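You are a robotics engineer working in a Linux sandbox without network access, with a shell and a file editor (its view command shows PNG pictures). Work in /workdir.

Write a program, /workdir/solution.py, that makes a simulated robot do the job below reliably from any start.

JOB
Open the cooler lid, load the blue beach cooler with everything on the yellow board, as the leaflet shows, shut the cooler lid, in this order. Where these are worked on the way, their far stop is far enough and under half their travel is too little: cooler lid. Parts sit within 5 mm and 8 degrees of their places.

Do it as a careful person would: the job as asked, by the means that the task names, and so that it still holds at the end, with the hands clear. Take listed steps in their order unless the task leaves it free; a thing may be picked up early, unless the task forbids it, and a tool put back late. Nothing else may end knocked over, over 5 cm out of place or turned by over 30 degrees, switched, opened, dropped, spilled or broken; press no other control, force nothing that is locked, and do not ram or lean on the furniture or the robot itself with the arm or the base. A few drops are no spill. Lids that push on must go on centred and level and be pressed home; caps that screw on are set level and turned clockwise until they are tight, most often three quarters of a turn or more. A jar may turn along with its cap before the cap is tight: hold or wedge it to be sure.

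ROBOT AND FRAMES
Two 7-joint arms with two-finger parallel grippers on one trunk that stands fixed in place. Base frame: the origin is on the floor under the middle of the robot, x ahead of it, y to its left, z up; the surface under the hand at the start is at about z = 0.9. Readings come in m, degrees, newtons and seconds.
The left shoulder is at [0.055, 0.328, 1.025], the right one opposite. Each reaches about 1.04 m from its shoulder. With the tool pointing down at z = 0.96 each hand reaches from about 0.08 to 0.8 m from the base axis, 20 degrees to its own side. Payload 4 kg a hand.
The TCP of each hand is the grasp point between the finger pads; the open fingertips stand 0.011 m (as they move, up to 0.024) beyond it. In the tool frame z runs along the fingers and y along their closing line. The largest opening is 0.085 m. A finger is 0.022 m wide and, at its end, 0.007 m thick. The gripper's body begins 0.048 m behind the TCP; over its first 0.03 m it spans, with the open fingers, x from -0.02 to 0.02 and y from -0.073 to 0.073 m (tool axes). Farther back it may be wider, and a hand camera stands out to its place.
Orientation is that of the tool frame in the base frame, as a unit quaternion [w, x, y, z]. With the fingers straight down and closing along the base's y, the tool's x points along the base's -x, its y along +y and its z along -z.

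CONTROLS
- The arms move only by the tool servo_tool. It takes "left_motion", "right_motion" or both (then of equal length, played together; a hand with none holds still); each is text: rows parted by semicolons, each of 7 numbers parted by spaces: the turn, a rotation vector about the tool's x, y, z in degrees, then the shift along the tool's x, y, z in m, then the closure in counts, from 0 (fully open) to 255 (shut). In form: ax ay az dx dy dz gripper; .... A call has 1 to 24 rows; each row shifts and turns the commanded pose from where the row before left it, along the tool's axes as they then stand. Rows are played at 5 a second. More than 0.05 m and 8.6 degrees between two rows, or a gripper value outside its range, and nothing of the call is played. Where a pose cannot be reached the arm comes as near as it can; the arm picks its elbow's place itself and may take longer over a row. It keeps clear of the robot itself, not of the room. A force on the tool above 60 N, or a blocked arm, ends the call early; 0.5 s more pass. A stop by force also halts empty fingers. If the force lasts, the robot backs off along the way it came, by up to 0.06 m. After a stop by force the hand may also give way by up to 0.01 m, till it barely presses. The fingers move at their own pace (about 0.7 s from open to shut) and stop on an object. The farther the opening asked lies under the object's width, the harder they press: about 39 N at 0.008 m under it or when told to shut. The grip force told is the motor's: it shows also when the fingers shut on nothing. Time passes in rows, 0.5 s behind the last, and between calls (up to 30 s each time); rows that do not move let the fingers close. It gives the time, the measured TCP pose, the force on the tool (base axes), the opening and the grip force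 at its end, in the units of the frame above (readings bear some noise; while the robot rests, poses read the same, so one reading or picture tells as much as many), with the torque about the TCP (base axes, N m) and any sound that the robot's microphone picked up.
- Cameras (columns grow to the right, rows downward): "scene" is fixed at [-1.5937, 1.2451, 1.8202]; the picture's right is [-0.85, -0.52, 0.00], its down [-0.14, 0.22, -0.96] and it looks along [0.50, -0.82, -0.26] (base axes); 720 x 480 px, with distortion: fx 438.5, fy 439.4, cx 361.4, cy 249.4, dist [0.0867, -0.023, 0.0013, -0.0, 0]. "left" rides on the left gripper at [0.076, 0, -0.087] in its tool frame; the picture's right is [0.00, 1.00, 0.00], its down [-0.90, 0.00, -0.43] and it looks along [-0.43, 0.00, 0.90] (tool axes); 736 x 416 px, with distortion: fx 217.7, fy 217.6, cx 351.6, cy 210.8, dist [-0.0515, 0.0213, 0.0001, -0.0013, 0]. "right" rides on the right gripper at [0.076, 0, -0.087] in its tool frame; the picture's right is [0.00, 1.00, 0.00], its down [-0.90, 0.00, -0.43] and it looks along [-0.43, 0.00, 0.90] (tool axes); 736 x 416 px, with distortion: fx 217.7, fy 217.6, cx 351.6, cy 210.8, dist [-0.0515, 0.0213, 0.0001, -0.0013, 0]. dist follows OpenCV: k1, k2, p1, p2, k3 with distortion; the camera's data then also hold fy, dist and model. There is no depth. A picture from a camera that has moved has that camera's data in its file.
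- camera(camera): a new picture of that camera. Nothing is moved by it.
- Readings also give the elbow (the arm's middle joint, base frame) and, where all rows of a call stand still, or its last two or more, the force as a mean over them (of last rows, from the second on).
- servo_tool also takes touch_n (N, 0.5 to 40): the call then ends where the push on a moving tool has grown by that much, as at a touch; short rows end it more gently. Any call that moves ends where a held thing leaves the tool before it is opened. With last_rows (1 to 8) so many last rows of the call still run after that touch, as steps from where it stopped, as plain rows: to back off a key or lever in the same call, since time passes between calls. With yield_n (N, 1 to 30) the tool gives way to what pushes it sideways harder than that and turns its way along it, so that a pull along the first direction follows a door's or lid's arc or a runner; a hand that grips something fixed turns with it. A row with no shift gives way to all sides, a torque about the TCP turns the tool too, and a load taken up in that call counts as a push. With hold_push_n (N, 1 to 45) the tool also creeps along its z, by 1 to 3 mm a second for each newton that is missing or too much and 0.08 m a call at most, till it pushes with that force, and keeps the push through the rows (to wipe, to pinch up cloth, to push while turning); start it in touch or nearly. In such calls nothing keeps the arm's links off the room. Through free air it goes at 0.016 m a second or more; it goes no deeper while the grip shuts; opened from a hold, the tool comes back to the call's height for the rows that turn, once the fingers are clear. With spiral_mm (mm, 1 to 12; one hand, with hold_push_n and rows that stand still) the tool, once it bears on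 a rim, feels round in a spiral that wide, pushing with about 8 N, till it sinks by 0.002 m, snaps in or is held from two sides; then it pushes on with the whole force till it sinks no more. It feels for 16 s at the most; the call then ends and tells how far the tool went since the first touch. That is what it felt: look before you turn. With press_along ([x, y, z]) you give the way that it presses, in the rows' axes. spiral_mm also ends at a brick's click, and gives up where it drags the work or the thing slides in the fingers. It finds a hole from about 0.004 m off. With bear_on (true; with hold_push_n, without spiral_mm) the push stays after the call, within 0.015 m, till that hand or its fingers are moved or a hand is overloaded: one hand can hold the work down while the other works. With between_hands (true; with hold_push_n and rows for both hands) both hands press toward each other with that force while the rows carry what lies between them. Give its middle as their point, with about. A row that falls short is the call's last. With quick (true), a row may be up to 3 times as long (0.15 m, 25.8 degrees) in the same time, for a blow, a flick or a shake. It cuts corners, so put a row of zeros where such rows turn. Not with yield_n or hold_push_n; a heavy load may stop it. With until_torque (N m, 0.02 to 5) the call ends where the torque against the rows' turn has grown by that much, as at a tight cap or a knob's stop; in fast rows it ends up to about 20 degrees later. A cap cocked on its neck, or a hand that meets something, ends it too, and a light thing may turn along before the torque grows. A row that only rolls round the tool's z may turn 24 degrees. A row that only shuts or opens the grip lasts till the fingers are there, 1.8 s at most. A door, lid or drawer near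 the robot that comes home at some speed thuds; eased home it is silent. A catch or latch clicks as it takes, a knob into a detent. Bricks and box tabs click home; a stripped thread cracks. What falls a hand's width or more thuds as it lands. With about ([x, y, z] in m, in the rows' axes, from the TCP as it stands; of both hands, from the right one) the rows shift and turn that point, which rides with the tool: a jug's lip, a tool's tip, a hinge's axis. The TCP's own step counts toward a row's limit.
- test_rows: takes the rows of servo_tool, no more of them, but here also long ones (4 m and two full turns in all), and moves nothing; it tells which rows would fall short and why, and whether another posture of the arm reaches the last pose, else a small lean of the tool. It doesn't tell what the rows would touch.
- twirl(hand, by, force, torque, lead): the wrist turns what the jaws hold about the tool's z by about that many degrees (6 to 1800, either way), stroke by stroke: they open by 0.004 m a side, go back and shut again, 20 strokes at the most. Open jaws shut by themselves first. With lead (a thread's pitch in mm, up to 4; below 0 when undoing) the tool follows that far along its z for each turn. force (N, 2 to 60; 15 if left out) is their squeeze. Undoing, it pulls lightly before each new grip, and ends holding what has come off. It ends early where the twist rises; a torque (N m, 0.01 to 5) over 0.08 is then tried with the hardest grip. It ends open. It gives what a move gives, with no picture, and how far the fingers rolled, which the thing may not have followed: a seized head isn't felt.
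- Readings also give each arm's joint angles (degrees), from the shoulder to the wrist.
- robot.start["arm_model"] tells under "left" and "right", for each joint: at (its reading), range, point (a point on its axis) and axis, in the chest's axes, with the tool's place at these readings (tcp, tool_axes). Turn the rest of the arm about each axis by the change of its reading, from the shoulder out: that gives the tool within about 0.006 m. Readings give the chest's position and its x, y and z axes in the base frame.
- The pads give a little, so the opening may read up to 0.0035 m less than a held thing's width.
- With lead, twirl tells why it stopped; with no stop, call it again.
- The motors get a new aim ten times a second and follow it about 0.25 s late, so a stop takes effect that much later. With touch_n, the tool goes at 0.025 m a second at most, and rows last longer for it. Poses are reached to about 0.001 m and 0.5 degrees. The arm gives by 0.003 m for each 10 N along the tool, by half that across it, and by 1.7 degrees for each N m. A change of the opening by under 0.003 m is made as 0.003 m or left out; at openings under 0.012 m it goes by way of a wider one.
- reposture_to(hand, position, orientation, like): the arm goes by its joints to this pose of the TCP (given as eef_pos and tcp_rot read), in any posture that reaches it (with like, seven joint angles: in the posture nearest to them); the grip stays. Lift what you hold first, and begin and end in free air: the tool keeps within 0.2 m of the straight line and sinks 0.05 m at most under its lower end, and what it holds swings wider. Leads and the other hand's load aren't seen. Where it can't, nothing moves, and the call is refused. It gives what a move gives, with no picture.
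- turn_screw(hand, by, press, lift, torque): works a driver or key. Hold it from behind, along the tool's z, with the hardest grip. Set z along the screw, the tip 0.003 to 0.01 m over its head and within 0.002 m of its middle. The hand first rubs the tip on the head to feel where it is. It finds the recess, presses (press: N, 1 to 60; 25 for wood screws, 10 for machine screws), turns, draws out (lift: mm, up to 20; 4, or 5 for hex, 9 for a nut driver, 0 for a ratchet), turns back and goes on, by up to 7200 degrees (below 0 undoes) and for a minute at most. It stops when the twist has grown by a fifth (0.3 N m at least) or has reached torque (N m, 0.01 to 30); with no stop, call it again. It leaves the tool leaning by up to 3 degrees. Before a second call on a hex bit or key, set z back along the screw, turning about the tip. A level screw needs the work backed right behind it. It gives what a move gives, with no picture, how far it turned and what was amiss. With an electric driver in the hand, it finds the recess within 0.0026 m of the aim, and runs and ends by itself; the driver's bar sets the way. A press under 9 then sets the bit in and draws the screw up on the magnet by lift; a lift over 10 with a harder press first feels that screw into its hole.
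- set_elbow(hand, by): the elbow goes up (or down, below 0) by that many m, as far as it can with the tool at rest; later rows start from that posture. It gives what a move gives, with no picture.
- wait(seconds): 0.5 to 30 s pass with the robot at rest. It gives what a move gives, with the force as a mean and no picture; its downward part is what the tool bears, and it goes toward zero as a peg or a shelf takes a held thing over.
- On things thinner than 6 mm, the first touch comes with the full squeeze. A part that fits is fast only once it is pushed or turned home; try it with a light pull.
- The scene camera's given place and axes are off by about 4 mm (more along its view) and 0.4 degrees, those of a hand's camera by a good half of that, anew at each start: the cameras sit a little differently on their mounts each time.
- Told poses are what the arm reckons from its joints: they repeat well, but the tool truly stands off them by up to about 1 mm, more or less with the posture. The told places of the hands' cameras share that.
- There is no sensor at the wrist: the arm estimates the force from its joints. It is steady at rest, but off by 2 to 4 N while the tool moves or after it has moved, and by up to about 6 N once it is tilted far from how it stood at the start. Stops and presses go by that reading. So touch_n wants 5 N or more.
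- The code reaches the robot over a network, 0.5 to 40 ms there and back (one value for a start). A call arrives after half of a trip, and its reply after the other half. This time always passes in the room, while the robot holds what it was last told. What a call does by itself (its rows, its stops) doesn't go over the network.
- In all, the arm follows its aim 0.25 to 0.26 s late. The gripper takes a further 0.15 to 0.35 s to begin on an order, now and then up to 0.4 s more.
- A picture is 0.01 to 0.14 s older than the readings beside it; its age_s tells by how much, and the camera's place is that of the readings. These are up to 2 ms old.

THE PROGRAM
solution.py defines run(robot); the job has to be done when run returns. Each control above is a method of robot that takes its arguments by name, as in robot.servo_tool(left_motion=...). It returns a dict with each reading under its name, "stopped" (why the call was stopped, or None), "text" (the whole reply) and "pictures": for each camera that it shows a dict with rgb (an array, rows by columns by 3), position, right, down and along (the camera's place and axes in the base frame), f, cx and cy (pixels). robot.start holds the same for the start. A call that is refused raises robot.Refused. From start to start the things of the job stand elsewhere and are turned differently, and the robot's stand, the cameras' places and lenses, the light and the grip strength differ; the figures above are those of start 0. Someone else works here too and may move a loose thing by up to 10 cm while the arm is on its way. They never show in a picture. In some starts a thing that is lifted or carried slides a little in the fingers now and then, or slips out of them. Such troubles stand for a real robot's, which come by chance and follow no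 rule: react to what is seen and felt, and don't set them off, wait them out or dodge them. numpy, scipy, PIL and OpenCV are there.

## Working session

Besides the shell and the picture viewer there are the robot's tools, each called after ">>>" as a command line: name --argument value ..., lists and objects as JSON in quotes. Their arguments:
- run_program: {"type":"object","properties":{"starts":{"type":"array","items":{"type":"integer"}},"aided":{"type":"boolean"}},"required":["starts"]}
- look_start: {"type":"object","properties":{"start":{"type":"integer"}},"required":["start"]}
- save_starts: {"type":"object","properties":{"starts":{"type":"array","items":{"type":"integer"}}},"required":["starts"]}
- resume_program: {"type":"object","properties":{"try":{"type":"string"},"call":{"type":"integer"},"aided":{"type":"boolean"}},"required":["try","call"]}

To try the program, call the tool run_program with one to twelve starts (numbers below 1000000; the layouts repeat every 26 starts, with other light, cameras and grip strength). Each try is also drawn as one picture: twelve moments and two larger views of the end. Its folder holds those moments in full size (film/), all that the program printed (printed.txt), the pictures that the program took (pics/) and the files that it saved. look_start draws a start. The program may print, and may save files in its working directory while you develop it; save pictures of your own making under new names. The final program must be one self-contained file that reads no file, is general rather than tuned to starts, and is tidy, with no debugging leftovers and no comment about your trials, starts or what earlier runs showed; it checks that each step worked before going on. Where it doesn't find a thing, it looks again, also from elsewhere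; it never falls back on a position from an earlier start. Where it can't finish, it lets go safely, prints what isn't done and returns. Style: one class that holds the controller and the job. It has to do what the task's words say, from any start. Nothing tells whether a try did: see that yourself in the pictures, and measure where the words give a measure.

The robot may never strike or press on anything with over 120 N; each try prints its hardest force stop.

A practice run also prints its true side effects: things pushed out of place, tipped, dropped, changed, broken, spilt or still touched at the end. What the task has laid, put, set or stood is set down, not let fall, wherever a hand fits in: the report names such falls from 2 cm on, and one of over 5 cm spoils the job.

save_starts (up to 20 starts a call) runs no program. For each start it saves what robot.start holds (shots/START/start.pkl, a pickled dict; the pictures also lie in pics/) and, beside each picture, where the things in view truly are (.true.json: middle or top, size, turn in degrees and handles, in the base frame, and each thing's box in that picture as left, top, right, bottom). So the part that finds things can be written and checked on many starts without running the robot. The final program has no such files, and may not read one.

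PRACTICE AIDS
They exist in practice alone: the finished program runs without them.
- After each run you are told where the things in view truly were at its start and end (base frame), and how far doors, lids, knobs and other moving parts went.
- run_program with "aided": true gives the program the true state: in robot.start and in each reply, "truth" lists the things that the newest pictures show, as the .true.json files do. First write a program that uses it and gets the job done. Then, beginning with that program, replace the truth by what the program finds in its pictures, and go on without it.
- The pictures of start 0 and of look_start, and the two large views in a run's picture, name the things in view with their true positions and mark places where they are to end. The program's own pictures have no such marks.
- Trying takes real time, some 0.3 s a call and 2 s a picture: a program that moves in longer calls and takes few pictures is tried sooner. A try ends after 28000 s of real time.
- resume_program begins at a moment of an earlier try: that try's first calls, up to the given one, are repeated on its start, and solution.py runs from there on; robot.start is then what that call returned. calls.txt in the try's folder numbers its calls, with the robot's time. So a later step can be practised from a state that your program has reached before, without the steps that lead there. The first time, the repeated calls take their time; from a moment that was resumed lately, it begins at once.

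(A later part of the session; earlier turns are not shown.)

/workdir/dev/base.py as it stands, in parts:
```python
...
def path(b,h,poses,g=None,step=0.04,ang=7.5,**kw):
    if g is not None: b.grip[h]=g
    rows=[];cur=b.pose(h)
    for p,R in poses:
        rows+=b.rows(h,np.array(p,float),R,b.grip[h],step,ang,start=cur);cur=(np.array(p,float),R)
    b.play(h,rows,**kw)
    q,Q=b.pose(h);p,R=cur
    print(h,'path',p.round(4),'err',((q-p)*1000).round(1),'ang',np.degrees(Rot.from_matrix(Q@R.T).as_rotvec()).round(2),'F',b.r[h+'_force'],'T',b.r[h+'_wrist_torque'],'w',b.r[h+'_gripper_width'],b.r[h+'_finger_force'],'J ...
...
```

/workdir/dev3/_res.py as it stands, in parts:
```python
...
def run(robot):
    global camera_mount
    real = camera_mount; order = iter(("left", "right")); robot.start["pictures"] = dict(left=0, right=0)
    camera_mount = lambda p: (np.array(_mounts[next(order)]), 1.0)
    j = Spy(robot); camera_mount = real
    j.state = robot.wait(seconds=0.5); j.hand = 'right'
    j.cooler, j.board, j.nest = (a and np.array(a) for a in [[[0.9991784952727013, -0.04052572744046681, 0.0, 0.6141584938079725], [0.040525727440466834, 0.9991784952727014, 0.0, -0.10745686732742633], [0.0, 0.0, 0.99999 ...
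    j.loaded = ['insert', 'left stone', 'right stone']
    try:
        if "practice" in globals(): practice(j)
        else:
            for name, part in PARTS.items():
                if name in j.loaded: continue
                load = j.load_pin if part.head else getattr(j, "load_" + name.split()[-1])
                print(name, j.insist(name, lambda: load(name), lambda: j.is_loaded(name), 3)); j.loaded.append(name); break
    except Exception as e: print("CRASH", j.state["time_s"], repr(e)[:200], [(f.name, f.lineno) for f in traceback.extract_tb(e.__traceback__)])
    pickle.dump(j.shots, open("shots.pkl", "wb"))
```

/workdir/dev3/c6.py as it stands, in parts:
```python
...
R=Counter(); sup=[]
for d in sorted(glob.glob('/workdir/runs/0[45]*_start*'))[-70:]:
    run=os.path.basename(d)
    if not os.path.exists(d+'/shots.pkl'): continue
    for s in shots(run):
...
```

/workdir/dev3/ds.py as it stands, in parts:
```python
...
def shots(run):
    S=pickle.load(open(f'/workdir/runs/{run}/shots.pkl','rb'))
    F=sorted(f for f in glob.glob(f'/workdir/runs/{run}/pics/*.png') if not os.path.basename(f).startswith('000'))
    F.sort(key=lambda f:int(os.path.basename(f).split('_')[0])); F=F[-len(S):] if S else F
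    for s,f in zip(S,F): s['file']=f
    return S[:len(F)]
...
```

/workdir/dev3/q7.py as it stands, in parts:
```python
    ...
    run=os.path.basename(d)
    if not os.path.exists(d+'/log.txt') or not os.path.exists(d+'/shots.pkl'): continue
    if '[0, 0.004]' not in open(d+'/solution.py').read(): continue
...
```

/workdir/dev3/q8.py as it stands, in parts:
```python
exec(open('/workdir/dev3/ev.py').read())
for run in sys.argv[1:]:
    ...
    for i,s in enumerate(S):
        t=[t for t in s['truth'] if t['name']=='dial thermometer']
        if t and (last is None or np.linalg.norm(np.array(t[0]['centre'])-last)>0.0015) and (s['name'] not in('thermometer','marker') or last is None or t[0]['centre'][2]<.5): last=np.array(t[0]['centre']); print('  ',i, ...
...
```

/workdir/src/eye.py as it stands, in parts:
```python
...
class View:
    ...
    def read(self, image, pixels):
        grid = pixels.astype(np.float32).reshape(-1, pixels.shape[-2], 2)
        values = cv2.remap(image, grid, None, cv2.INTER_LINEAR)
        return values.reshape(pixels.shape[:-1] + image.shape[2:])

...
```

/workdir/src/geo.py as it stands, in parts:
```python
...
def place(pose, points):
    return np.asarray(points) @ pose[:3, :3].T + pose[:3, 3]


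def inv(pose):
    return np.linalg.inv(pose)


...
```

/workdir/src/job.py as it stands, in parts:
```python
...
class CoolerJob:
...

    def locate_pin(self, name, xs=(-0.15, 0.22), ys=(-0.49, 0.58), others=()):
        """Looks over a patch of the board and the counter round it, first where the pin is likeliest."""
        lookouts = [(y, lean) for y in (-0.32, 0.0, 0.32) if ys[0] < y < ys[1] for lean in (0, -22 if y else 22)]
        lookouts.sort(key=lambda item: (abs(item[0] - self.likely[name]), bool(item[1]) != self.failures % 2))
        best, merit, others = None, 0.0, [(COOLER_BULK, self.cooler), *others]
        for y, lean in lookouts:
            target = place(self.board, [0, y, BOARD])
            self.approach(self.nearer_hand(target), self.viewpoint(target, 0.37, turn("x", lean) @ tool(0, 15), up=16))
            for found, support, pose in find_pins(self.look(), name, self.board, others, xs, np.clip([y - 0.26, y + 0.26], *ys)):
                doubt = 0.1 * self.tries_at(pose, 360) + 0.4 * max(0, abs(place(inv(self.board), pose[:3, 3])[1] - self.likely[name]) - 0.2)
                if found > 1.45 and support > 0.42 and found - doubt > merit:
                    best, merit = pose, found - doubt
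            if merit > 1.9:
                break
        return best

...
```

View /workdir/v/a.png

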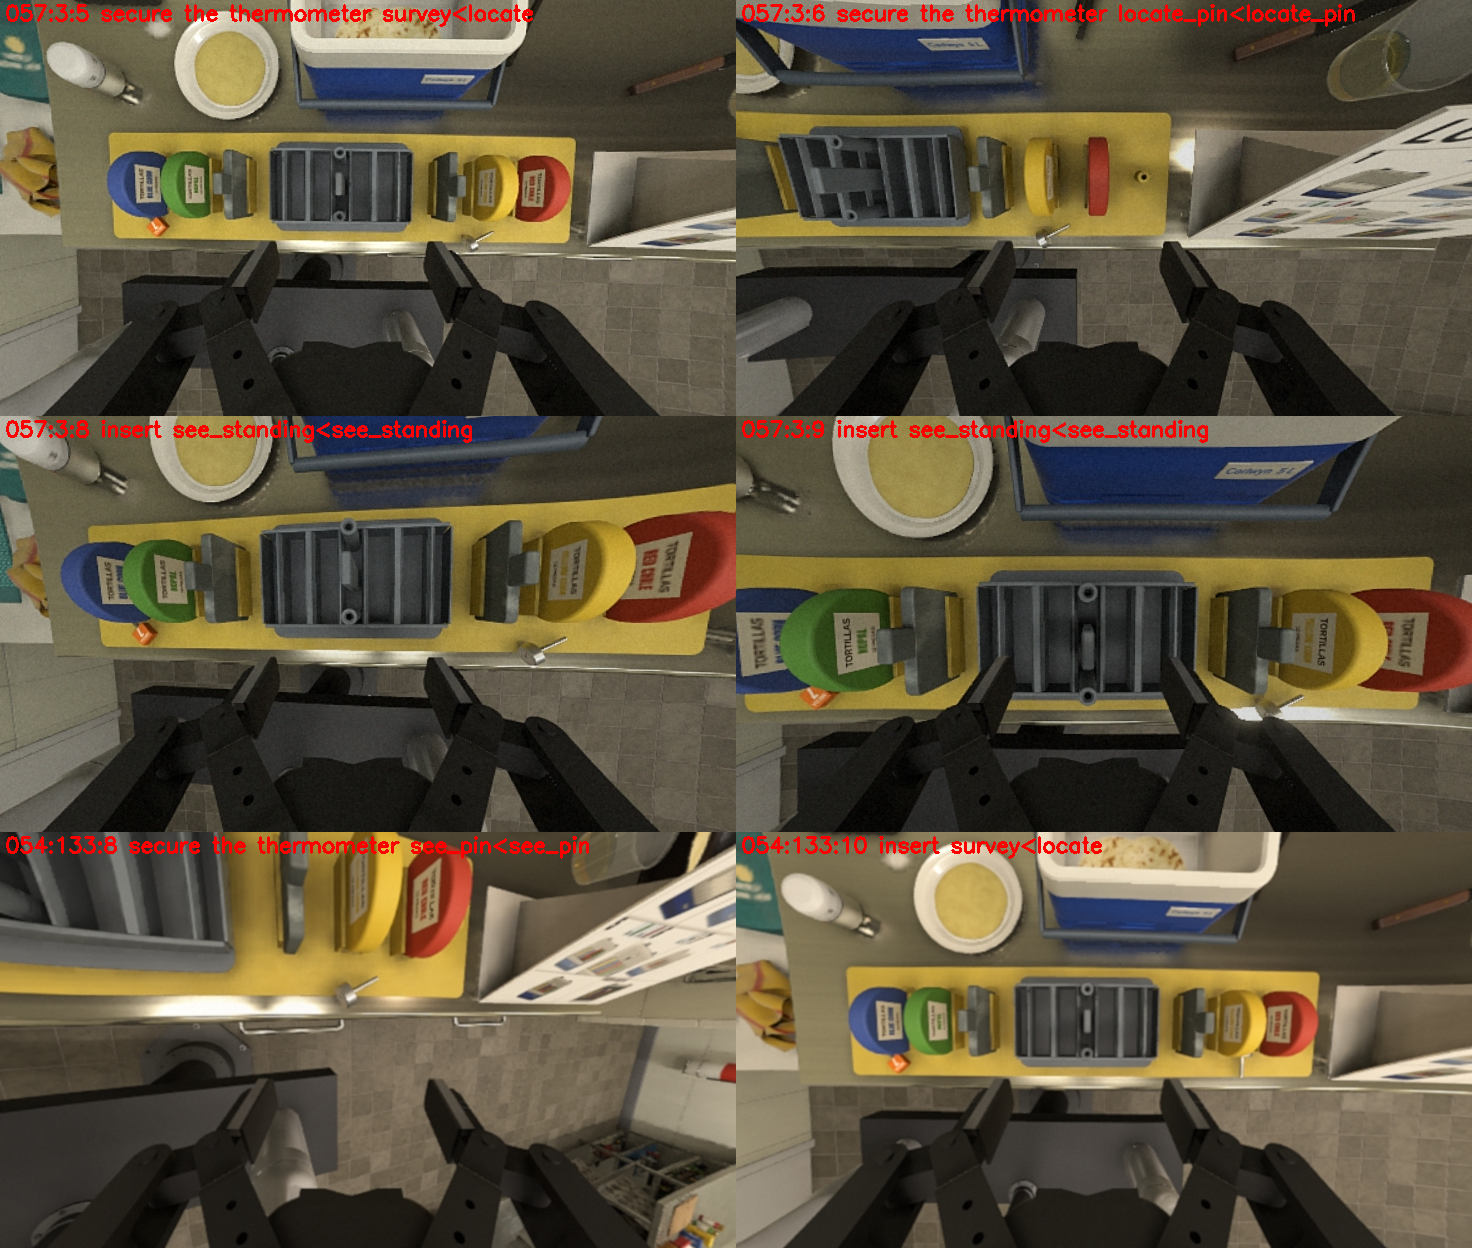

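```bash
cd /workdir && cat > dev3/q9.py <<'E'
exec(open('/workdir/dev3/ev.py').read())
import re
seen=set()
for d in sorted(glob.glob('/workdir/runs/0[45]*_start*'),key=lambda d:(int(d.split('start')[1])%26,d)):
    run=os.path.basename(d)
    if not os.path.exists(d+'/shots.pkl'): continue
    S=shots(run); L=[s for s in S if s['name'].startswith('secure') and 'locate_pin' in s['tag']]
    if not L: continue
    t=[t for s in L for t in s['truth'] if t['name']=='dial thermometer']
    if not t: continue
    t=t[0]; x,y,z=place(inv(L[0]['board']),t['centre'])
    log=open(d+'/log.txt').read(); part=log[log.index('STEP secure'):log.index('STEP insert')]
    loc=re.findall(r'locate (none|thermometer.*err.*)',part); loc=[re.sub(r'thermometer.*err','',l) for l in loc]
    later=[u for s in S if s['name'] in('left stone','right stone') for u in s['truth'] if u['name']=='dial thermometer']
    mv=np.linalg.norm(np.array(later[-1]['centre'])-t['centre'])*1000 if later else -1
    if x<-0.06 or loc!=['none']: print(int(run.split('start')[1])%26,run,round(x,3),round(y,3),z,t['yaw'],loc,'LAID' if 'release' in part else '','TROUBLE' if 'TROUBLE' in part else '',round(mv))
E
python3 dev3/q9.py
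```

```text
0 046_start78 -0.082 -0.422 0.9274877473209538 -63.0 [' [-0.4 -0.4 -0.6] 0'] LAID  126
0 054_start130 -0.083 -0.421 0.9274275940430783 -63.0 [' [ 0.7 -0.3 -0.6] 0'] LAID  124
2 041_start54 0.058 -0.386 0.9269873429732682 98.0 [' [-95.4 217.7  -5.1] -17']   2
3 043_start81 -0.096 -0.264 0.9269758481457959 -152.0 [' [ 1.4  0.7 -0.4] 0'] LAID  38
3 046_start107 -0.096 -0.266 0.9275095175245841 -152.0 [' [ -3.5 -40.6   8.6] 20'] LAID  35
3 054_start133 -0.095 -0.267 0.9273543289884517 -152.0 [' [ 1.1  1.9 -0.5] 0'] LAID  39
3 056_start133 -0.095 -0.267 0.9270111854040941 -152.0 [' [ 0.5  2.4 -1.1] 0'] LAID  38
3 056_start3 -0.094 -0.263 0.9279189887357234 -152.0 [' [-0.4 -0.3 -0.4] 0'] LAID  40
3 057_start3 -0.095 -0.264 0.9272456163452438 -152.0 [' [28.2  5.7 -5.2] -17']   4723
5 043_start83 0.052 -0.408 0.9273973833448909 15.0 [' [-94.7 238.4  -4.9] -16']   1
5 057_start135 0.055 -0.407 0.9281277023709983 15.0 [' [-170.7  -31.6   -5.6] -32']  TROUBLE 1
6 046_start84 -0.094 -0.339 0.9275948540883502 -22.0 [' [-0.6  1.3 -0.4] 0'] LAID  47
7 043_start85 -0.075 -0.432 0.927543295640138 -153.0 [' [-0.2 -1.1 -0.4] 0']   2
11 043_start89 0.079 -0.421 0.9279832217378258 2.0 [' [-160.7  -50.1   -0.4] 0']  TROUBLE 2
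14 041_start40 -0.097 -0.439 0.9150861148080343 -101.0 [' [1.1 0.7 1. ] 0']   0
14 043_start92 -0.096 -0.438 0.9159021472825563 -101.0 [' [-0.1  2.8  7. ] -16']  TROUBLE 0
17 046_start95 -0.092 -0.153 0.9282650029354641 106.0 [' [-0.5  1.1 -0.4] 0']   2
18 041_start44 -0.097 -0.424 0.927551055414811 32.0 [' [ 2.  -1.1 -0.4] 0']   2
20 046_start98 0.037 -0.434 0.9281365644129305 95.0 [' [-73.6 264.8  -0.4] 0']   2
21 046_start99 -0.075 -0.409 0.9282163193420943 141.0 ['none']   2
21 054_start125 -0.078 -0.409 0.927317906951417 141.0 ['none']   2
22 046_start100 -0.09 -0.388 0.9280664249374009 -126.0 [' [ 0.  -2.5 -0.4] 0'] LAID  90
22 054_start126 -0.088 -0.388 0.9279844561829508 -126.0 [' [ 0.6 -0.4 -0.4] 0'] LAID  95
23 046_start101 -0.05 -0.407 0.9279316399559362 70.0 [' [-63.4  34.6  -0.5] 0']  TROUBLE 2
23 054_start127 -0.051 -0.405 0.9265971826927821 70.0 [' [-12.2   2.2  -0.4] 0']   2
24 041_start50 -0.037 -0.118 0.9275651979986331 -114.0 [' [ -38.  -351.7   -0.4] 0']   0
24 054_start128 -0.035 -0.115 0.9273467716594487 -114.0 [' [ -96.2 -288.     8.5] 20']  TROUBLE 2
```

```bash
cd /workdir && ls && wc -l src/*.py && cat src/job.py
```

```text
build.py
dev
dev2
dev3
pics
runs
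shots
solution.py
src
src_old
start0
tools_m.py
v
  225 src/eye.py
  224 src/find.py
   92 src/geo.py
  788 src/job.py
  153 src/shapes.py
 1482 total


SIDE = {"left": 1, "right": -1}
SAFE = RIM + 0.075
STEM = 0.006
LANES = [side * y for side in (1, -1) for y in (0.15, 0.2145, 0.255, 0.295, 0.335, 0.378)]
UPRIGHT = np.cos(np.radians(10))


class Trouble(Exception):
    """A step went wrong; the hand backs off and the step is tried anew."""


class CoolerJob:
    def __init__(self, robot):
        self.robot, self.state = robot, robot.start
        self.mounts = {hand: camera_mount(robot.start["pictures"][hand]) for hand in SIDE}
        self.hand, self.width = "left", OPENING
        self.cooler = self.board = self.overview = self.way_back = None
        self.nest = shift(z=FLOOR)
        self.done, self.loaded, self.tried, self.latched, self.failures = [], [], [], False, 0
        self.likely = dict.fromkeys(PARTS, 0.0) | {"thermometer": -0.32, "marker": 0.32}
        self.occupied = {y for part in PARTS.values() for y in part.holders}

    # ---- Controller: one hand works at a time, the other waits aside.

    def reading(self, name):
        return self.state[f"{self.hand}_{name}"]

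    def tcp(self):
        w, x, y, z = self.reading("tcp_rot")
        pose = shift(*self.reading("eef_pos"))
        pose[:3, :3] = Rotation.from_quat([x, y, z, w]).as_matrix()
        return pose

    def rows(self, poses, step, angle):
        """The rows that lead straight from pose to pose, none longer than the step and the angle."""
        closure = int(np.clip(round(255 * (1 - self.width / OPENING)), 0, 255))
        rows = []
        for start, end in zip([self.tcp(), *poses], poses):
            count = int(max(1, *np.ceil(np.divide(gap(start, end), (step, angle)))))
            change = offset(inv(start) @ end) / count
            for done in range(count):
                row = np.r_[np.degrees(change[3:]), Rotation.from_rotvec(-done * change[3:]).apply(change[:3])]
                rows.append(" ".join(f"{value:.5f}" for value in row) + f" {closure}")
        return rows

    def reaches(self, poses):
        with suppress(self.robot.Refused):
            return "fall short" not in self.robot.test_rows(**{f"{self.hand}_motion": "; ".join(self.rows(poses, 1, 180))})["text"]
        return False

    def play(self, poses, step=0.04, **options):
        """Runs straight from pose to pose; tells whether the way was gone to its end."""
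        rows = self.rows(poses, step, min(7.5, 250 * step))
        for first in range(0, len(rows), 24):
            self.state = self.robot.servo_tool(**{f"{self.hand}_motion": "; ".join(rows[first:first + 24])}, **options)
            if "left the tool" in self.state["text"] and self.way_back:
                raise Trouble("the part slipped out of the fingers")
            if self.state["stopped"] or "out of reach" in self.state["text"]:
                return False
        return True

    def move(self, *poses, step=0.04):
        done = self.play(poses, step)
        distance, angle = gap(self.tcp(), poses[-1])
        if not done or distance > 0.006 or angle > 3:
            raise Trouble(f"the {self.hand} hand did not get where it was sent")

    def feel(self, pose, force=6, step=0.005):
        """Creeps to a pose until something is touched twice; gives the distance that is left."""
        for _ in range(2):
            if self.play([pose], step, touch_n=force):
                break
        return gap(self.tcp(), pose)[0]

    def grip(self, width):
        self.width = width
        self.play([self.tcp()])
        return self.reading("gripper_width")

    def look(self):
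        picture, opening = self.robot.camera(camera=self.hand)["pictures"][self.hand], self.reading("gripper_width")
        if self.mounts[self.hand][1] < 0.8 and opening > 0.084:
            self.mounts[self.hand] = max(self.mounts[self.hand], camera_mount(picture), key=lambda item: item[1])
        return View(picture, self.mounts[self.hand][0], opening)

    def wrist(self, pose, hand=None):
        """Where the wrist stands from the shoulder."""
        return pose[:3, 3] - 0.309 * pose[:3, 2] - [0.06, 0.33 * SIDE[hand or self.hand], 1.025]

    def stretch(self, pose, hand=None):
        return np.linalg.norm(self.wrist(pose, hand))

    def azimuth(self, pose, hand=None):
        x, y, _ = self.wrist(pose, hand)
        return np.degrees(np.arctan2(y, x))

    def roll(self, pose, hand=None):
        """Roughly the last joint's angle."""
        return wrap(np.degrees(np.arctan2(pose[0, 1], -pose[1, 1])) - self.azimuth(pose, hand))

    def eased(self, pose, about=None):
        """The pose, leaned about a point as little as brings it into reach."""
        pivot = shift(*(pose if about is None else about)[:3, 3])
        leaned = [pivot @ turn("y", -lean) @ inv(pivot) @ pose for lean in range(35)]
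        return next((pose for pose in leaned if self.stretch(pose) < 0.715), leaned[-1])

    def reposture(self, pose):
        x, y, z, w = Rotation.from_matrix(pose[:3, :3]).as_quat()
        like = [-self.azimuth(pose), 0, 0, 85, 0, 70, self.roll(pose)]
        self.state = self.robot.reposture_to(hand=self.hand, position=pose[:3, 3].tolist(), orientation=[w, x, y, z], like=like)

    def way_round(self, here, pose):
        """A straight way on which the wrist turns in the direction that its last joint allows."""
        twist = self.roll(pose) - self.roll(here)
        shares = (0.25, 0.5, 0.75) if abs(twist) > 90 else ()
        return [blend(here @ turn("z", -twist * k), pose @ turn("z", twist * (1 - k)), k) for k in shares] + [pose]

    def swing(self, pose):
        self.move(*self.way_round(self.tcp(), pose))

    def route(self, pose, height=SAFE):
        """The way to a pose over all that stands on the counter."""
        start, end = (self.eased(at_height(p, max(p[2, 3], height))) for p in (self.tcp(), pose))
        return [start, *self.way_round(start, end), pose]

    def travel(self, pose):
        self.move(*self.route(pose))

    def unwind(self, pose):
        """Takes the empty hand high over the board and from there to a pose, in a plain posture."""
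        here, self.width = self.tcp(), OPENING
        high = shift(*([0.35, np.clip(pose[1, 3], -0.35, 0.35), 1.26] - here[:3, 3])) @ here
        if not self.play([self.eased(at_height(here, max(here[2, 3], SAFE))), plumbed(high)]):
            here = plumbed(self.tcp())
            self.play([self.eased(at_height(here, here[2, 3] + 0.02)), self.eased(at_height(here, 1.22))])
        if self.tcp()[2, 3] < SAFE + 0.03:
            self.reposture(self.eased(at_height(plumbed(here), 1.26)))
        self.reposture(pose)

    def park(self):
        self.unwind(shift(0.30, 0.52 * SIDE[self.hand], 1.30) @ tool(30 * SIDE[self.hand], 20))

    def limber(self):
        """Opens the hand, and unwinds the arm if its joints have wandered far."""
        self.width, joints = OPENING, np.abs(self.reading("joint angles"))
        if max(joints[0], joints[2]) > 70 or joints[5] > 112 or joints[6] > 100:
            self.unwind(shift(0.36, 0.28 * SIDE[self.hand], 1.26) @ tool(0, 20))

    def approach(self, hand, pose):
        """Brings this hand, empty and open, to a pose."""
        if hand != self.hand:
            self.park()
            self.hand = hand
        self.limber()
        self.travel(pose)

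    def viewpoint(self, target, distance, attitude, up=12):
        """The tool's pose at which its camera sees the target from that far, clear of the fingers."""
        sight = place(attitude @ turn("y", -up), [0, 0, distance]) + place(attitude, CAMERA[:3, 3])
        return shift(*(target - sight)) @ attitude

    def take(self, pose, width, *lift):
        """Creeps to a grasp, shuts the fingers on something of that width and lifts it along the given shifts."""
        if self.feel(pose) > 0.005:
            raise Trouble("the fingers met something on their way")
        opening = self.width
        if abs(self.grip(0.0) - width) > 0.004:
            self.grip(opening)
            raise Trouble("the fingers did not close on the part")
        grasp = self.tcp()
        self.way_back = opening, [change @ grasp for change in reversed(lift)], grasp
        self.move(*(change @ grasp for change in lift), step=0.01)
        return grasp

    def release(self, width):
        self.way_back = None
        self.grip(width)

    def put_back(self, opening, above, grasp):
        """Sets what the hand holds down where it was taken, or else on whatever is below."""
        raised, high = (self.eased(at_height(pose, SAFE + 0.08)) for pose in (self.tcp(), above[0]))
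        drawn_back = shift(min(0, 0.5 - raised[0, 3])) @ raised
        with suppress(self.robot.Refused):
            if not self.play([raised, drawn_back, *self.way_round(drawn_back, high)]):
                self.reposture(high)
        arrived = gap(self.tcp(), high)[0] < 0.08 and self.play(above[:1]) and self.play(above, step=0.01)
        self.feel(grasp if arrived else at_height(self.tcp(), grasp[2, 3]))
        self.grip(opening)

    def back_off(self):
        """Empties the hand and takes it up to where it is clear of everything."""
        way_back, self.way_back, self.overview = self.way_back, None, None
        if way_back and self.grip(0.0) > 0.003:
            self.put_back(*way_back)
        here = self.tcp()
        self.play([self.eased(at_height(here, here[2, 3] + 0.04)), self.eased(at_height(here, max(here[2, 3] + 0.04, SAFE)))], 0.02)
        self.grip(OPENING)
        self.limber()

    # ---- The lid

    def see_cooler(self, view, shut=False):
        """Brings the cooler's pose up to date; tells whether it was found."""
        for reach in (0.012, 0.12):
            pose, support = find_cooler(view, self.cooler, shut, reach, reach)
            if support > (0.55 if shut else 0.7):
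                self.cooler = pose
                return True
        return False

    def search_cooler(self):
        for x, y, pitch in ((0.36, -0.2, 45), (0.4, -0.05, 40), (0.4, -0.4, 40)):
            self.approach("right", shift(x, y, 1.27) @ tool(0, pitch))
            pose, support = find_cooler(self.look(), shift(0.65, y + 0.05), True, 0.2, 0.36)
            if support > 0.52:
                return pose
        raise Trouble("the cooler was not found")

    def lid_angle(self):
        if self.cooler is None:
            self.cooler = self.search_cooler()
        self.approach("right", self.cooler @ shift(-0.2, 0.02 * self.failures, RIM + 0.14) @ tool(0, 62))
        view = self.look()
        if not (self.see_cooler(view) or self.see_cooler(view, shut=True)):
            raise Trouble("the cooler was not found")
        return find_lid(view, self.cooler)

    def look_inside(self):
        self.width = OPENING
        self.travel(self.eased(self.cooler @ shift(-0.065, 0, RIM + 0.11) @ tool(0, 25), self.cooler @ shift(z=RIM)))
        view = self.look()
        if not self.see_cooler(view):
            raise Trouble("the open cooler was not found")
        return view

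    def is_open(self):
        return self.lid_angle() > 98 and self.look_inside() is not None

    def lid_hold(self, angle, inward=0.0):
        """The tool's pose with the lid's tab between the fingers."""
        radius = np.interp(angle, [45, 80], [0.2245, 0.223]) - inward
        tab = self.cooler @ shift(*place(HINGE @ turn("y", angle), [-radius, 0, 0.013]))
        return self.eased(tab @ tool(0, np.interp(angle, [0, 45, 85, 108], [52, 66, 66, 56])) @ shift(z=-0.0076), tab)

    def take_lid(self):
        angle = self.lid_angle()
        angle = 0 if angle < 5 else 108 if angle > 100 else angle
        self.move(self.lid_hold(angle) @ shift(z=-0.05))
        if angle == 0 and not self.see_cooler(self.look(), shut=True):
            raise Trouble("the lid's tab was not found")
        self.move(self.lid_hold(angle) @ shift(z=-0.03))
        if self.feel(self.lid_hold(angle)) > 0.005:
            raise Trouble("the fingers met the lid")
        if abs(self.grip(0.076) - 0.08) > 0.0015:
            self.leave_lid()
            raise Trouble("the fingers did not close on the lid's tab")
        return angle

    def leave_lid(self):
        self.grip(OPENING)
        self.play([self.tcp() @ shift(z=-0.06)], step=0.02)

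    def open_lid(self):
        """Swings the lid back, bearing a little toward its hinge so that the empty cooler is not lifted."""
        angles = np.r_[np.arange(self.take_lid() + 3, 106, 3), 106]
        self.play([self.lid_hold(angle, np.interp(angle, [55, 78], [0, 0.004])) for angle in angles])
        self.leave_lid()

    def shut_lid(self):
        angle = self.take_lid()
        if self.play([self.lid_hold(between) for between in np.arange(angle - 3, 8, -3)]):
            for between in range(min(7, int(angle)), -5, -1):
                self.play([self.lid_hold(between)])
                pressed = self.reading("force")[2] > 30
                self.latched = "click" in self.state["text"] or (pressed and self.tcp()[2, 3] < self.lid_hold(0)[2, 3] + 0.002)
                if self.latched or pressed:
                    break
        self.leave_lid()

    # ---- The insert, the stones and the packs

    def survey(self, aside=0.0):
        middle = self.cooler @ shift(-0.27, 0.07) if self.board is None else self.board
        pose = middle @ shift(-0.05, aside, 1.22) @ tool(0, 22)
        self.approach("left" if pose[1, 3] > 0.06 else "right", pose)
        self.overview = self.look()
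        if self.board is None:
            board, support = find_board(self.overview, middle)
            self.board = board if support > 0.42 else None

    def locate(self, name):
        """Where a part stands: by the last overview or else by new ones, in its holder or anywhere on the board."""
        part = PARTS[name]
        for aside in (0.0, -0.15, 0.15):
            if aside or self.overview is None:
                self.survey(aside)
            if self.board is None:
                continue
            top = self.board @ shift(z=BOARD)
            patches = [(top @ shift(y=y), 0.02, 0.006, [np.eye(4)], 0.001) for y in part.holders]
            patches += [(top @ shift(y=aside), 0.1, 0.3 if part.holders else 0.14, turns("z", range(-90, 90, 4)), 0.003, 6)]
            for patch in patches:
                pose = find_standing(self.overview, part, self.board, *patch)
                if pose is not None:
                    return pose
        raise Trouble(f"the {name} was not found")

    def see_standing(self, name, near, least=0.57):
        upright, attitudes = shift(*near[:3, 3]) @ turn("z", heading(near)), turns("z", (-2, 0, 2))
        if PARTS[name].holders and near[2, 2] < 0.996:
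            attitudes = [inv(upright) @ near @ lean for lean in turns("x", (-4, 0, 4))]
        pose = find_standing(self.look(), PARTS[name], self.board, upright, 0.012, 0.008, attitudes, 0.001, least=least)
< truncated lines 335-539 >
...            cost = self.strain(rest @ hold, width + 0.01) + 400 * on_head - 30 * depth + abs(pitch - 90) / 300 + 8 * abs(along + 0.02)
                holds.append((cost, hold, width))
            for roll in rolls:
                rolled, aslant = pose @ turn("z", roll), abs(wrap(roll, 180)) * (name == "marker")
                cost, hold, width = min(((cost + self.strain(rolled @ hold, width + 0.01) + aslant * (width + 0.004), hold, width)
                                         for cost, hold, width in holds), key=lambda item: item[0])
                grasp = rolled @ hold
                cost += (1 + grasp[2, 2]) / 3 + 0.3 * (self.tries_at(grasp, 20) + self.tries_at(grasp @ turn("z", 180), 12))
                if cost < 3 + self.failures / 4:
                    change = 0 if like is None else min(gap(like, grasp)[1] / 100, 0.4)
                    options.append((cost + change, grasp, rest @ hold, width))
        return [option[1:] for option in sorted(options, key=lambda option: option[0])]

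    def is_clear(self, way, margin):
        poses = [blend(a, b, share) for a, b in zip(way, way[1:]) for share in np.arange(1, 7) / 6]
        return all(self.clearance(pose, self.width)[1] > margin for pose in poses)

    def plan_pinch(self, name, pose, rest, like=None):
        """The best pinch that the arm can carry through: the way to before it, the grasp, its width and the way on to the rest."""
        here = self.tcp()
        for grasp, down, width in self.pinches(name, pose, rest, like)[:40]:
            way_in, high, self.width = [], at_height(here, max(here[2, 3], BOARD + 0.16)), width + 0.01
            if like is None or gap(like, grasp)[0] > 0.03 or gap(like, grasp)[1] > 26:
                way_in = [high, *self.way_round(high, grasp @ shift(z=-0.16)), grasp @ shift(z=-0.085)]
            for height in BOARD + np.array([0.09 if self.loaded else 0.17, 0.21]):
                start = at_height(grasp @ shift(z=-0.08), height)
                way_on = [start, *self.way_round(start, at_height(down, height)), shift(z=0.03) @ down, down]
                if (self.is_clear([*way_in, grasp @ shift(z=-0.05)], 0) and self.is_clear(way_on[:-2], 0.004)
                        and self.reaches([*way_in, grasp @ shift(z=-0.05), grasp, *way_on, shift(z=0.12) @ down])):
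                    return way_in, grasp, width, way_on
        return None

    def rake(self, head):
        """Pushes a pin that lies between the empty holders out along its lane, with shut fingers."""
        x, y, _ = place(inv(self.board), head)
        lane = min(LANES, key=lambda lane: abs(lane - y))
        if self.loaded and -0.07 < x < 0.09 and abs(lane - y) < 0.02:
            start, end = (self.board @ shift(along, lane, BOARD + 0.003 + fingertip(0)) @ tool(90) for along in (x - 0.07, max(x, 0.051)))
            self.width = 0.0
            self.travel(shift(z=0.045) @ start)
            if self.feel(start) < 0.005:
                self.feel(end)

    def lay_out(self, name, pose, rest):
        """Pinches a pin, by its stem if there is room, and lays it down again as given."""
        hand = self.nearer_hand(pose[:3, 3])
        if self.failures % 2 and abs(pose[1, 3]) < 0.2:
            hand = "left" if hand == "right" else "right"
        lean = 20 if hand == "right" and pose[1, 3] > self.board[1, 3] - 0.15 else -20
        self.tried.append(pose)
        self.approach(hand, self.viewpoint([*pose[:2, 3], BOARD + 0.02], 0.28, turn("x", lean) @ tool(0, 15)))
        pose, view = self.see_pin(name, pose)
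        self.overview = grasp = None
        try:
            for _ in range(4):
                plan = self.plan_pinch(name, pose, rest, grasp)
                if plan is None:
                    self.rake(place(pose, [0, 0, PARTS[name].head / 2]))
                    raise Trouble(f"the {name} lay where the {self.hand} hand could not get at it")
                way_in, grasp, width, way_on = plan
                if not way_in:
                    break
                self.move(*way_in)
                pose, _ = self.see_pin(name, pose, view)
        finally:
            self.tried += [] if grasp is None else [grasp]
        self.move(grasp @ shift(z=-0.05), grasp @ shift(z=-0.03))
        roofed = self.clearance(shift(z=0.04) @ grasp, width)[1] < 0.004
        self.take(grasp, width, shift(*(-0.04 * grasp[:3, 2])) if roofed else shift(z=0.04))
        self.move(*way_on[:-1])
        self.feel(way_on[-1], step=0.003)
        self.release(width + 0.024)
        self.move(shift(z=0.04) @ way_on[-1], step=0.02)
        self.move(shift(z=0.12) @ way_on[-1])

    def secure_thermometer(self):
        """Lays the thermometer safely if it could roll off the board's front edge."""
        name, insert = "thermometer", self.locate("insert")
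        pose = self.locate_pin(name, (-0.13, -0.07), (-0.49, -0.14), [(INSERT_BULK, insert)])
        if pose is not None:
            on_board = inv(self.board) @ pose
            x, _, z = place(on_board, [0, 0, 0.007])
            if z > BOARD + 0.011 and x + 0.105 < 0.018 * abs(on_board[1, 2]):
                self.lay_out(name, pose, self.lying(name, -0.06, -0.295, 180))

    def load_pin(self, name):
        part, rest = PARTS[name], self.lying(name, 0, 0.085, 98)

        def at_rest(pose):
            return gap(pose, rest)[0] < 0.03 and pose[:3, 2] @ rest[:3, 2] > 0.94 and pose[:3, 0] @ rest[:3, 0] > 0.9

        pose = self.locate_pin(name)
        if pose is None:
            raise Trouble(f"the {name} was not found")
        if not at_rest(pose):
            self.lay_out(name, pose, rest)
            self.likely[name] = 0.0
        self.approach("right", self.viewpoint(rest[:3, 3], 0.25, tool(90, 35)))
        pose, view = self.see_pin(name, rest)
        if not at_rest(pose):
            raise Trouble(f"the {name} did not stay where it was laid")
        grasp = pose @ part.hold @ shift(z=-0.02)
        self.move(shift(z=0.08) @ grasp, shift(z=0.025) @ grasp)
        pose, _ = self.see_pin(name, pose, view)
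        self.width = part.width + 0.016
        self.move(shift(z=0.02) @ pose @ part.hold)
        held = inv(self.take(pose @ part.hold, part.width, shift(z=0.03))) @ pose
        held[1, 3] = 0
        beside = self.cooler @ shift(-0.17, 0, RIM + 0.1) @ tool(0, 24, 180)
        before_wall = self.seat("thermometer") @ shift(z=0.122) @ inv(held)
        self.move(shift(z=0.19) @ self.tcp(), beside, before_wall)
        held = self.aim(name, held)
        self.move(self.posed(self.seat(name) @ shift(z=0.1), held))
        self.lower(self.seat(name), held, 0.048, 0.028, 0.01)
        self.release(part.width + 0.005)
        here = self.tcp()
        self.move(shift(z=0.04) @ here, step=0.01)
        self.move(shift(-0.03, 0, 0.1) @ here, self.cooler @ shift(-0.15, 0, RIM + 0.13) @ tool(90, 0))

    def see_dial(self):
        """Where the seated thermometer stands, and by how many degrees its dial has yet to turn."""
        seat, self.width = self.seat("thermometer"), 0.038
        self.move(*self.route(shift(z=0.035) @ seat @ DIAL_HOLD, RIM + 0.01))
        pose, needle, support = find_dial(self.look(), seat)
        if support < 0.5:
            raise Trouble("the dial was not found")
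        return shift(*(pose[:2, 3] - seat[:2, 3])) @ seat, wrap(NEEDLE - needle)

    def turn_dial(self):
        """Turns the thermometer in its tube, in strokes for which it is raised clear of the packs."""
        for _ in range(7):
            pose, angle = self.see_dial()
            if abs(angle) < 3:
                break
            stroke = np.clip(angle, -45, 45)
            raised = shift(z=min(0.013, 0.003 + abs(stroke) / 2000)) @ pose
            self.move(shift(z=0.012) @ pose @ DIAL_HOLD, step=0.02)
            self.feel(pose @ DIAL_HOLD)
            self.grip(0.0)
            self.play([raised @ DIAL_HOLD, self.eased(raised @ turn("z", stroke) @ DIAL_HOLD)], step=0.02)
            self.grip(0.038)
            self.move(self.eased(shift(z=0.018) @ self.tcp()), step=0.02)

    # ---- Stones and packs that have fallen over

    def locate_fallen(self, name, ys):
        """Looks from two sides at these places along the board for a part in any attitude."""
        for y in ys:
            target, views = place(self.board, [0, y, BOARD + 0.04]), []
            for lean in (-20, 20):
                self.approach(self.nearer_hand(target), self.viewpoint(target, 0.31, turn("x", lean) @ tool(0, 15), up=16))
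                views.append(self.look())
            pose, support = find_fallen(views, name, self.board, y)
            if support > 0.55:
                return pose
        return None

    def locate_upright(self, name):
        """Where a stone or pack stands. After a failure it may lean or lie, and is then stood up first."""
        pose = self.locate_fallen(name, (self.likely[name], 0.0, -0.3, 0.3)) if self.failures else None
        if pose is not None and (pose[2, 2] < UPRIGHT or not self.failures % 2):
            self.stand_up(name, pose)
            pose = self.locate_fallen(name, [self.likely[name]]) if "stone" in name else None
            if pose is not None and pose[2, 2] < UPRIGHT:
                raise Trouble(f"the {name} did not stay upright")
        return self.locate(name) if pose is None else pose

    def rescues(self, name, pose, hand):
        """Ways to take a fallen part and stand it up, best first: cost, opening, grasp, place, and its pose in the tool's frame."""
        part, options = PARTS[name], []
        faces = [twin for twin in (pose, pose @ turn("z", 180)) if twin[2, 1] > -0.25]
        if "pack" in name:
            holds, spots = rim_holds(), product((-0.04, 0.06), range(0, 360, 30))
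        else:
            holds, spots = handle_holds(), product([y for y in part.holders if y not in self.occupied][:1], (0, 180))
        rests = [self.board @ shift(0, y, BOARD) @ turn("z", yaw) for y, yaw in spots]
        for (cost, opening, before, after), face, spin in product(holds, faces, turns("z", (0, 180))):
            grasp = face @ before @ spin
            cost += self.strain(grasp, opening, hand) + 0.7 * self.tries_at(grasp, 25) + (1 + grasp[2, 2]) / 3
            if cost < 8:
                downs = sorted(((self.strain(rest @ after @ spin, part.width, hand) + gap(grasp, rest @ after @ spin)[1] / 500, rest)
                                for rest in rests), key=lambda item: item[0])
                options += [(cost + more, opening, grasp, rest, inv(after @ spin)) for more, rest in downs[:2]]
        return sorted(options, key=lambda option: option[0])

    def plan_rescue(self, name, pose):
        """The best rescue that an arm can carry through; that arm is brought near."""
        height = SAFE + 0.02
        options = {hand: self.rescues(name, pose, hand)[:60] for hand in SIDE}
        for hand in sorted(filter(options.get, SIDE), key=lambda hand: options[hand][0][0]):
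            self.approach(hand, shift(0.37, np.clip(pose[1, 3] * SIDE[hand], 0, 0.35) * SIDE[hand], height + 0.02) @ tool(0, 20))
            for _, self.width, grasp, rest, held in options[hand]:
                before = grasp @ shift(z=-0.07)
                way_in = [*self.way_round(self.tcp(), at_height(before, height)), before]
                way_on = [at_height(grasp, height), *self.way_round(at_height(grasp, height), at_height(rest @ inv(held), height))]
                if self.is_clear([*way_in, grasp @ shift(z=-0.02)], 0) and self.reaches([*way_in, grasp, *way_on, rest @ inv(held)]):
                    return way_in, grasp, way_on, rest, held
        raise Trouble(f"the {name} lies where no hand can get at it")

    def stand_up(self, name, pose):
        """Stands a fallen stone in a holder, a fallen pack in the board's middle."""
        part, self.overview = PARTS[name], None
        way_in, grasp, way_on, rest, held = self.plan_rescue(name, pose)
        self.tried += [grasp, grasp @ turn("z", 180)]
        self.move(*way_in, grasp @ shift(z=-0.045))
        if self.feel(grasp) > 0.017:
            raise Trouble("the fingers met something on their way")
        opening = self.width
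        self.grip(0.0)
        for _ in range(3):  # the lift stops when a part that was caught askew comes in line
            if self.play(way_on[:1], step=0.01):
                break
        self.way_back = opening, [way_on[0]], grasp
        if abs(self.reading("gripper_width") - part.width) > 0.004:
            raise Trouble("the fingers did not close on the part")
        self.move(*way_on, step=0.03)
        if "pack" in name:
            self.move(shift(z=0.03) @ rest @ inv(held), step=0.02)
            self.feel(shift(z=-0.025) @ rest @ inv(held))
        else:
            self.lower(rest, self.aim(name, held, dangling=True), 0.045, 0.02, -0.0015)
        self.likely[name] = place(inv(self.board), rest[:3, 3])[1]
        self.release(part.width + 0.006)
        self.move(self.tcp() @ shift(z=-0.06), step=0.01)

    # ---- The job

    def insist(self, step, action, check, tries):
        """Repeats a step until it is seen to have worked."""
        self.tried = []
        for failures in range(tries):
            self.failures = failures
            try:
                if not (failures and check()):
                    action()
                    if not check():
                        print(f"{step}: not seen to have worked")
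                        continue
                self.done.append(step)
                return True
            except (Trouble, self.robot.Refused) as trouble:
                print(f"{step}: {trouble}")
                with suppress(Trouble, self.robot.Refused):
                    self.back_off()
        return False

    def work(self):
        """Does the steps in their order, as far as they can be done."""
        if not self.insist("open the lid", self.open_lid, self.is_open, 4):
            return
        self.insist("secure the thermometer", self.secure_thermometer, lambda: True, 1)
        for name, part in PARTS.items():
            load = self.load_pin if part.head else getattr(self, "load_" + name.split()[-1])
            if not self.insist(name, lambda: load(name), lambda: self.is_loaded(name), 9 if part.head else 8):
                return
            self.loaded.append(name)
            if name == "thermometer":
                self.insist("turn the dial upright", self.turn_dial, lambda: abs(self.see_dial()[1]) < 5, 3)
        self.insist("shut the lid", self.shut_lid, lambda: self.latched and self.lid_angle() < 5, 4)

    def run(self):
        self.work()
        with suppress(Trouble, self.robot.Refused):
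            self.park()
        undone = [step for step in ("open the lid", *PARTS, "turn the dial upright", "shut the lid") if step not in self.done]
        print("Not done: " + ", ".join(undone) if undone else "The cooler is loaded and shut.")


def run(robot):
    CoolerJob(robot).run()
```

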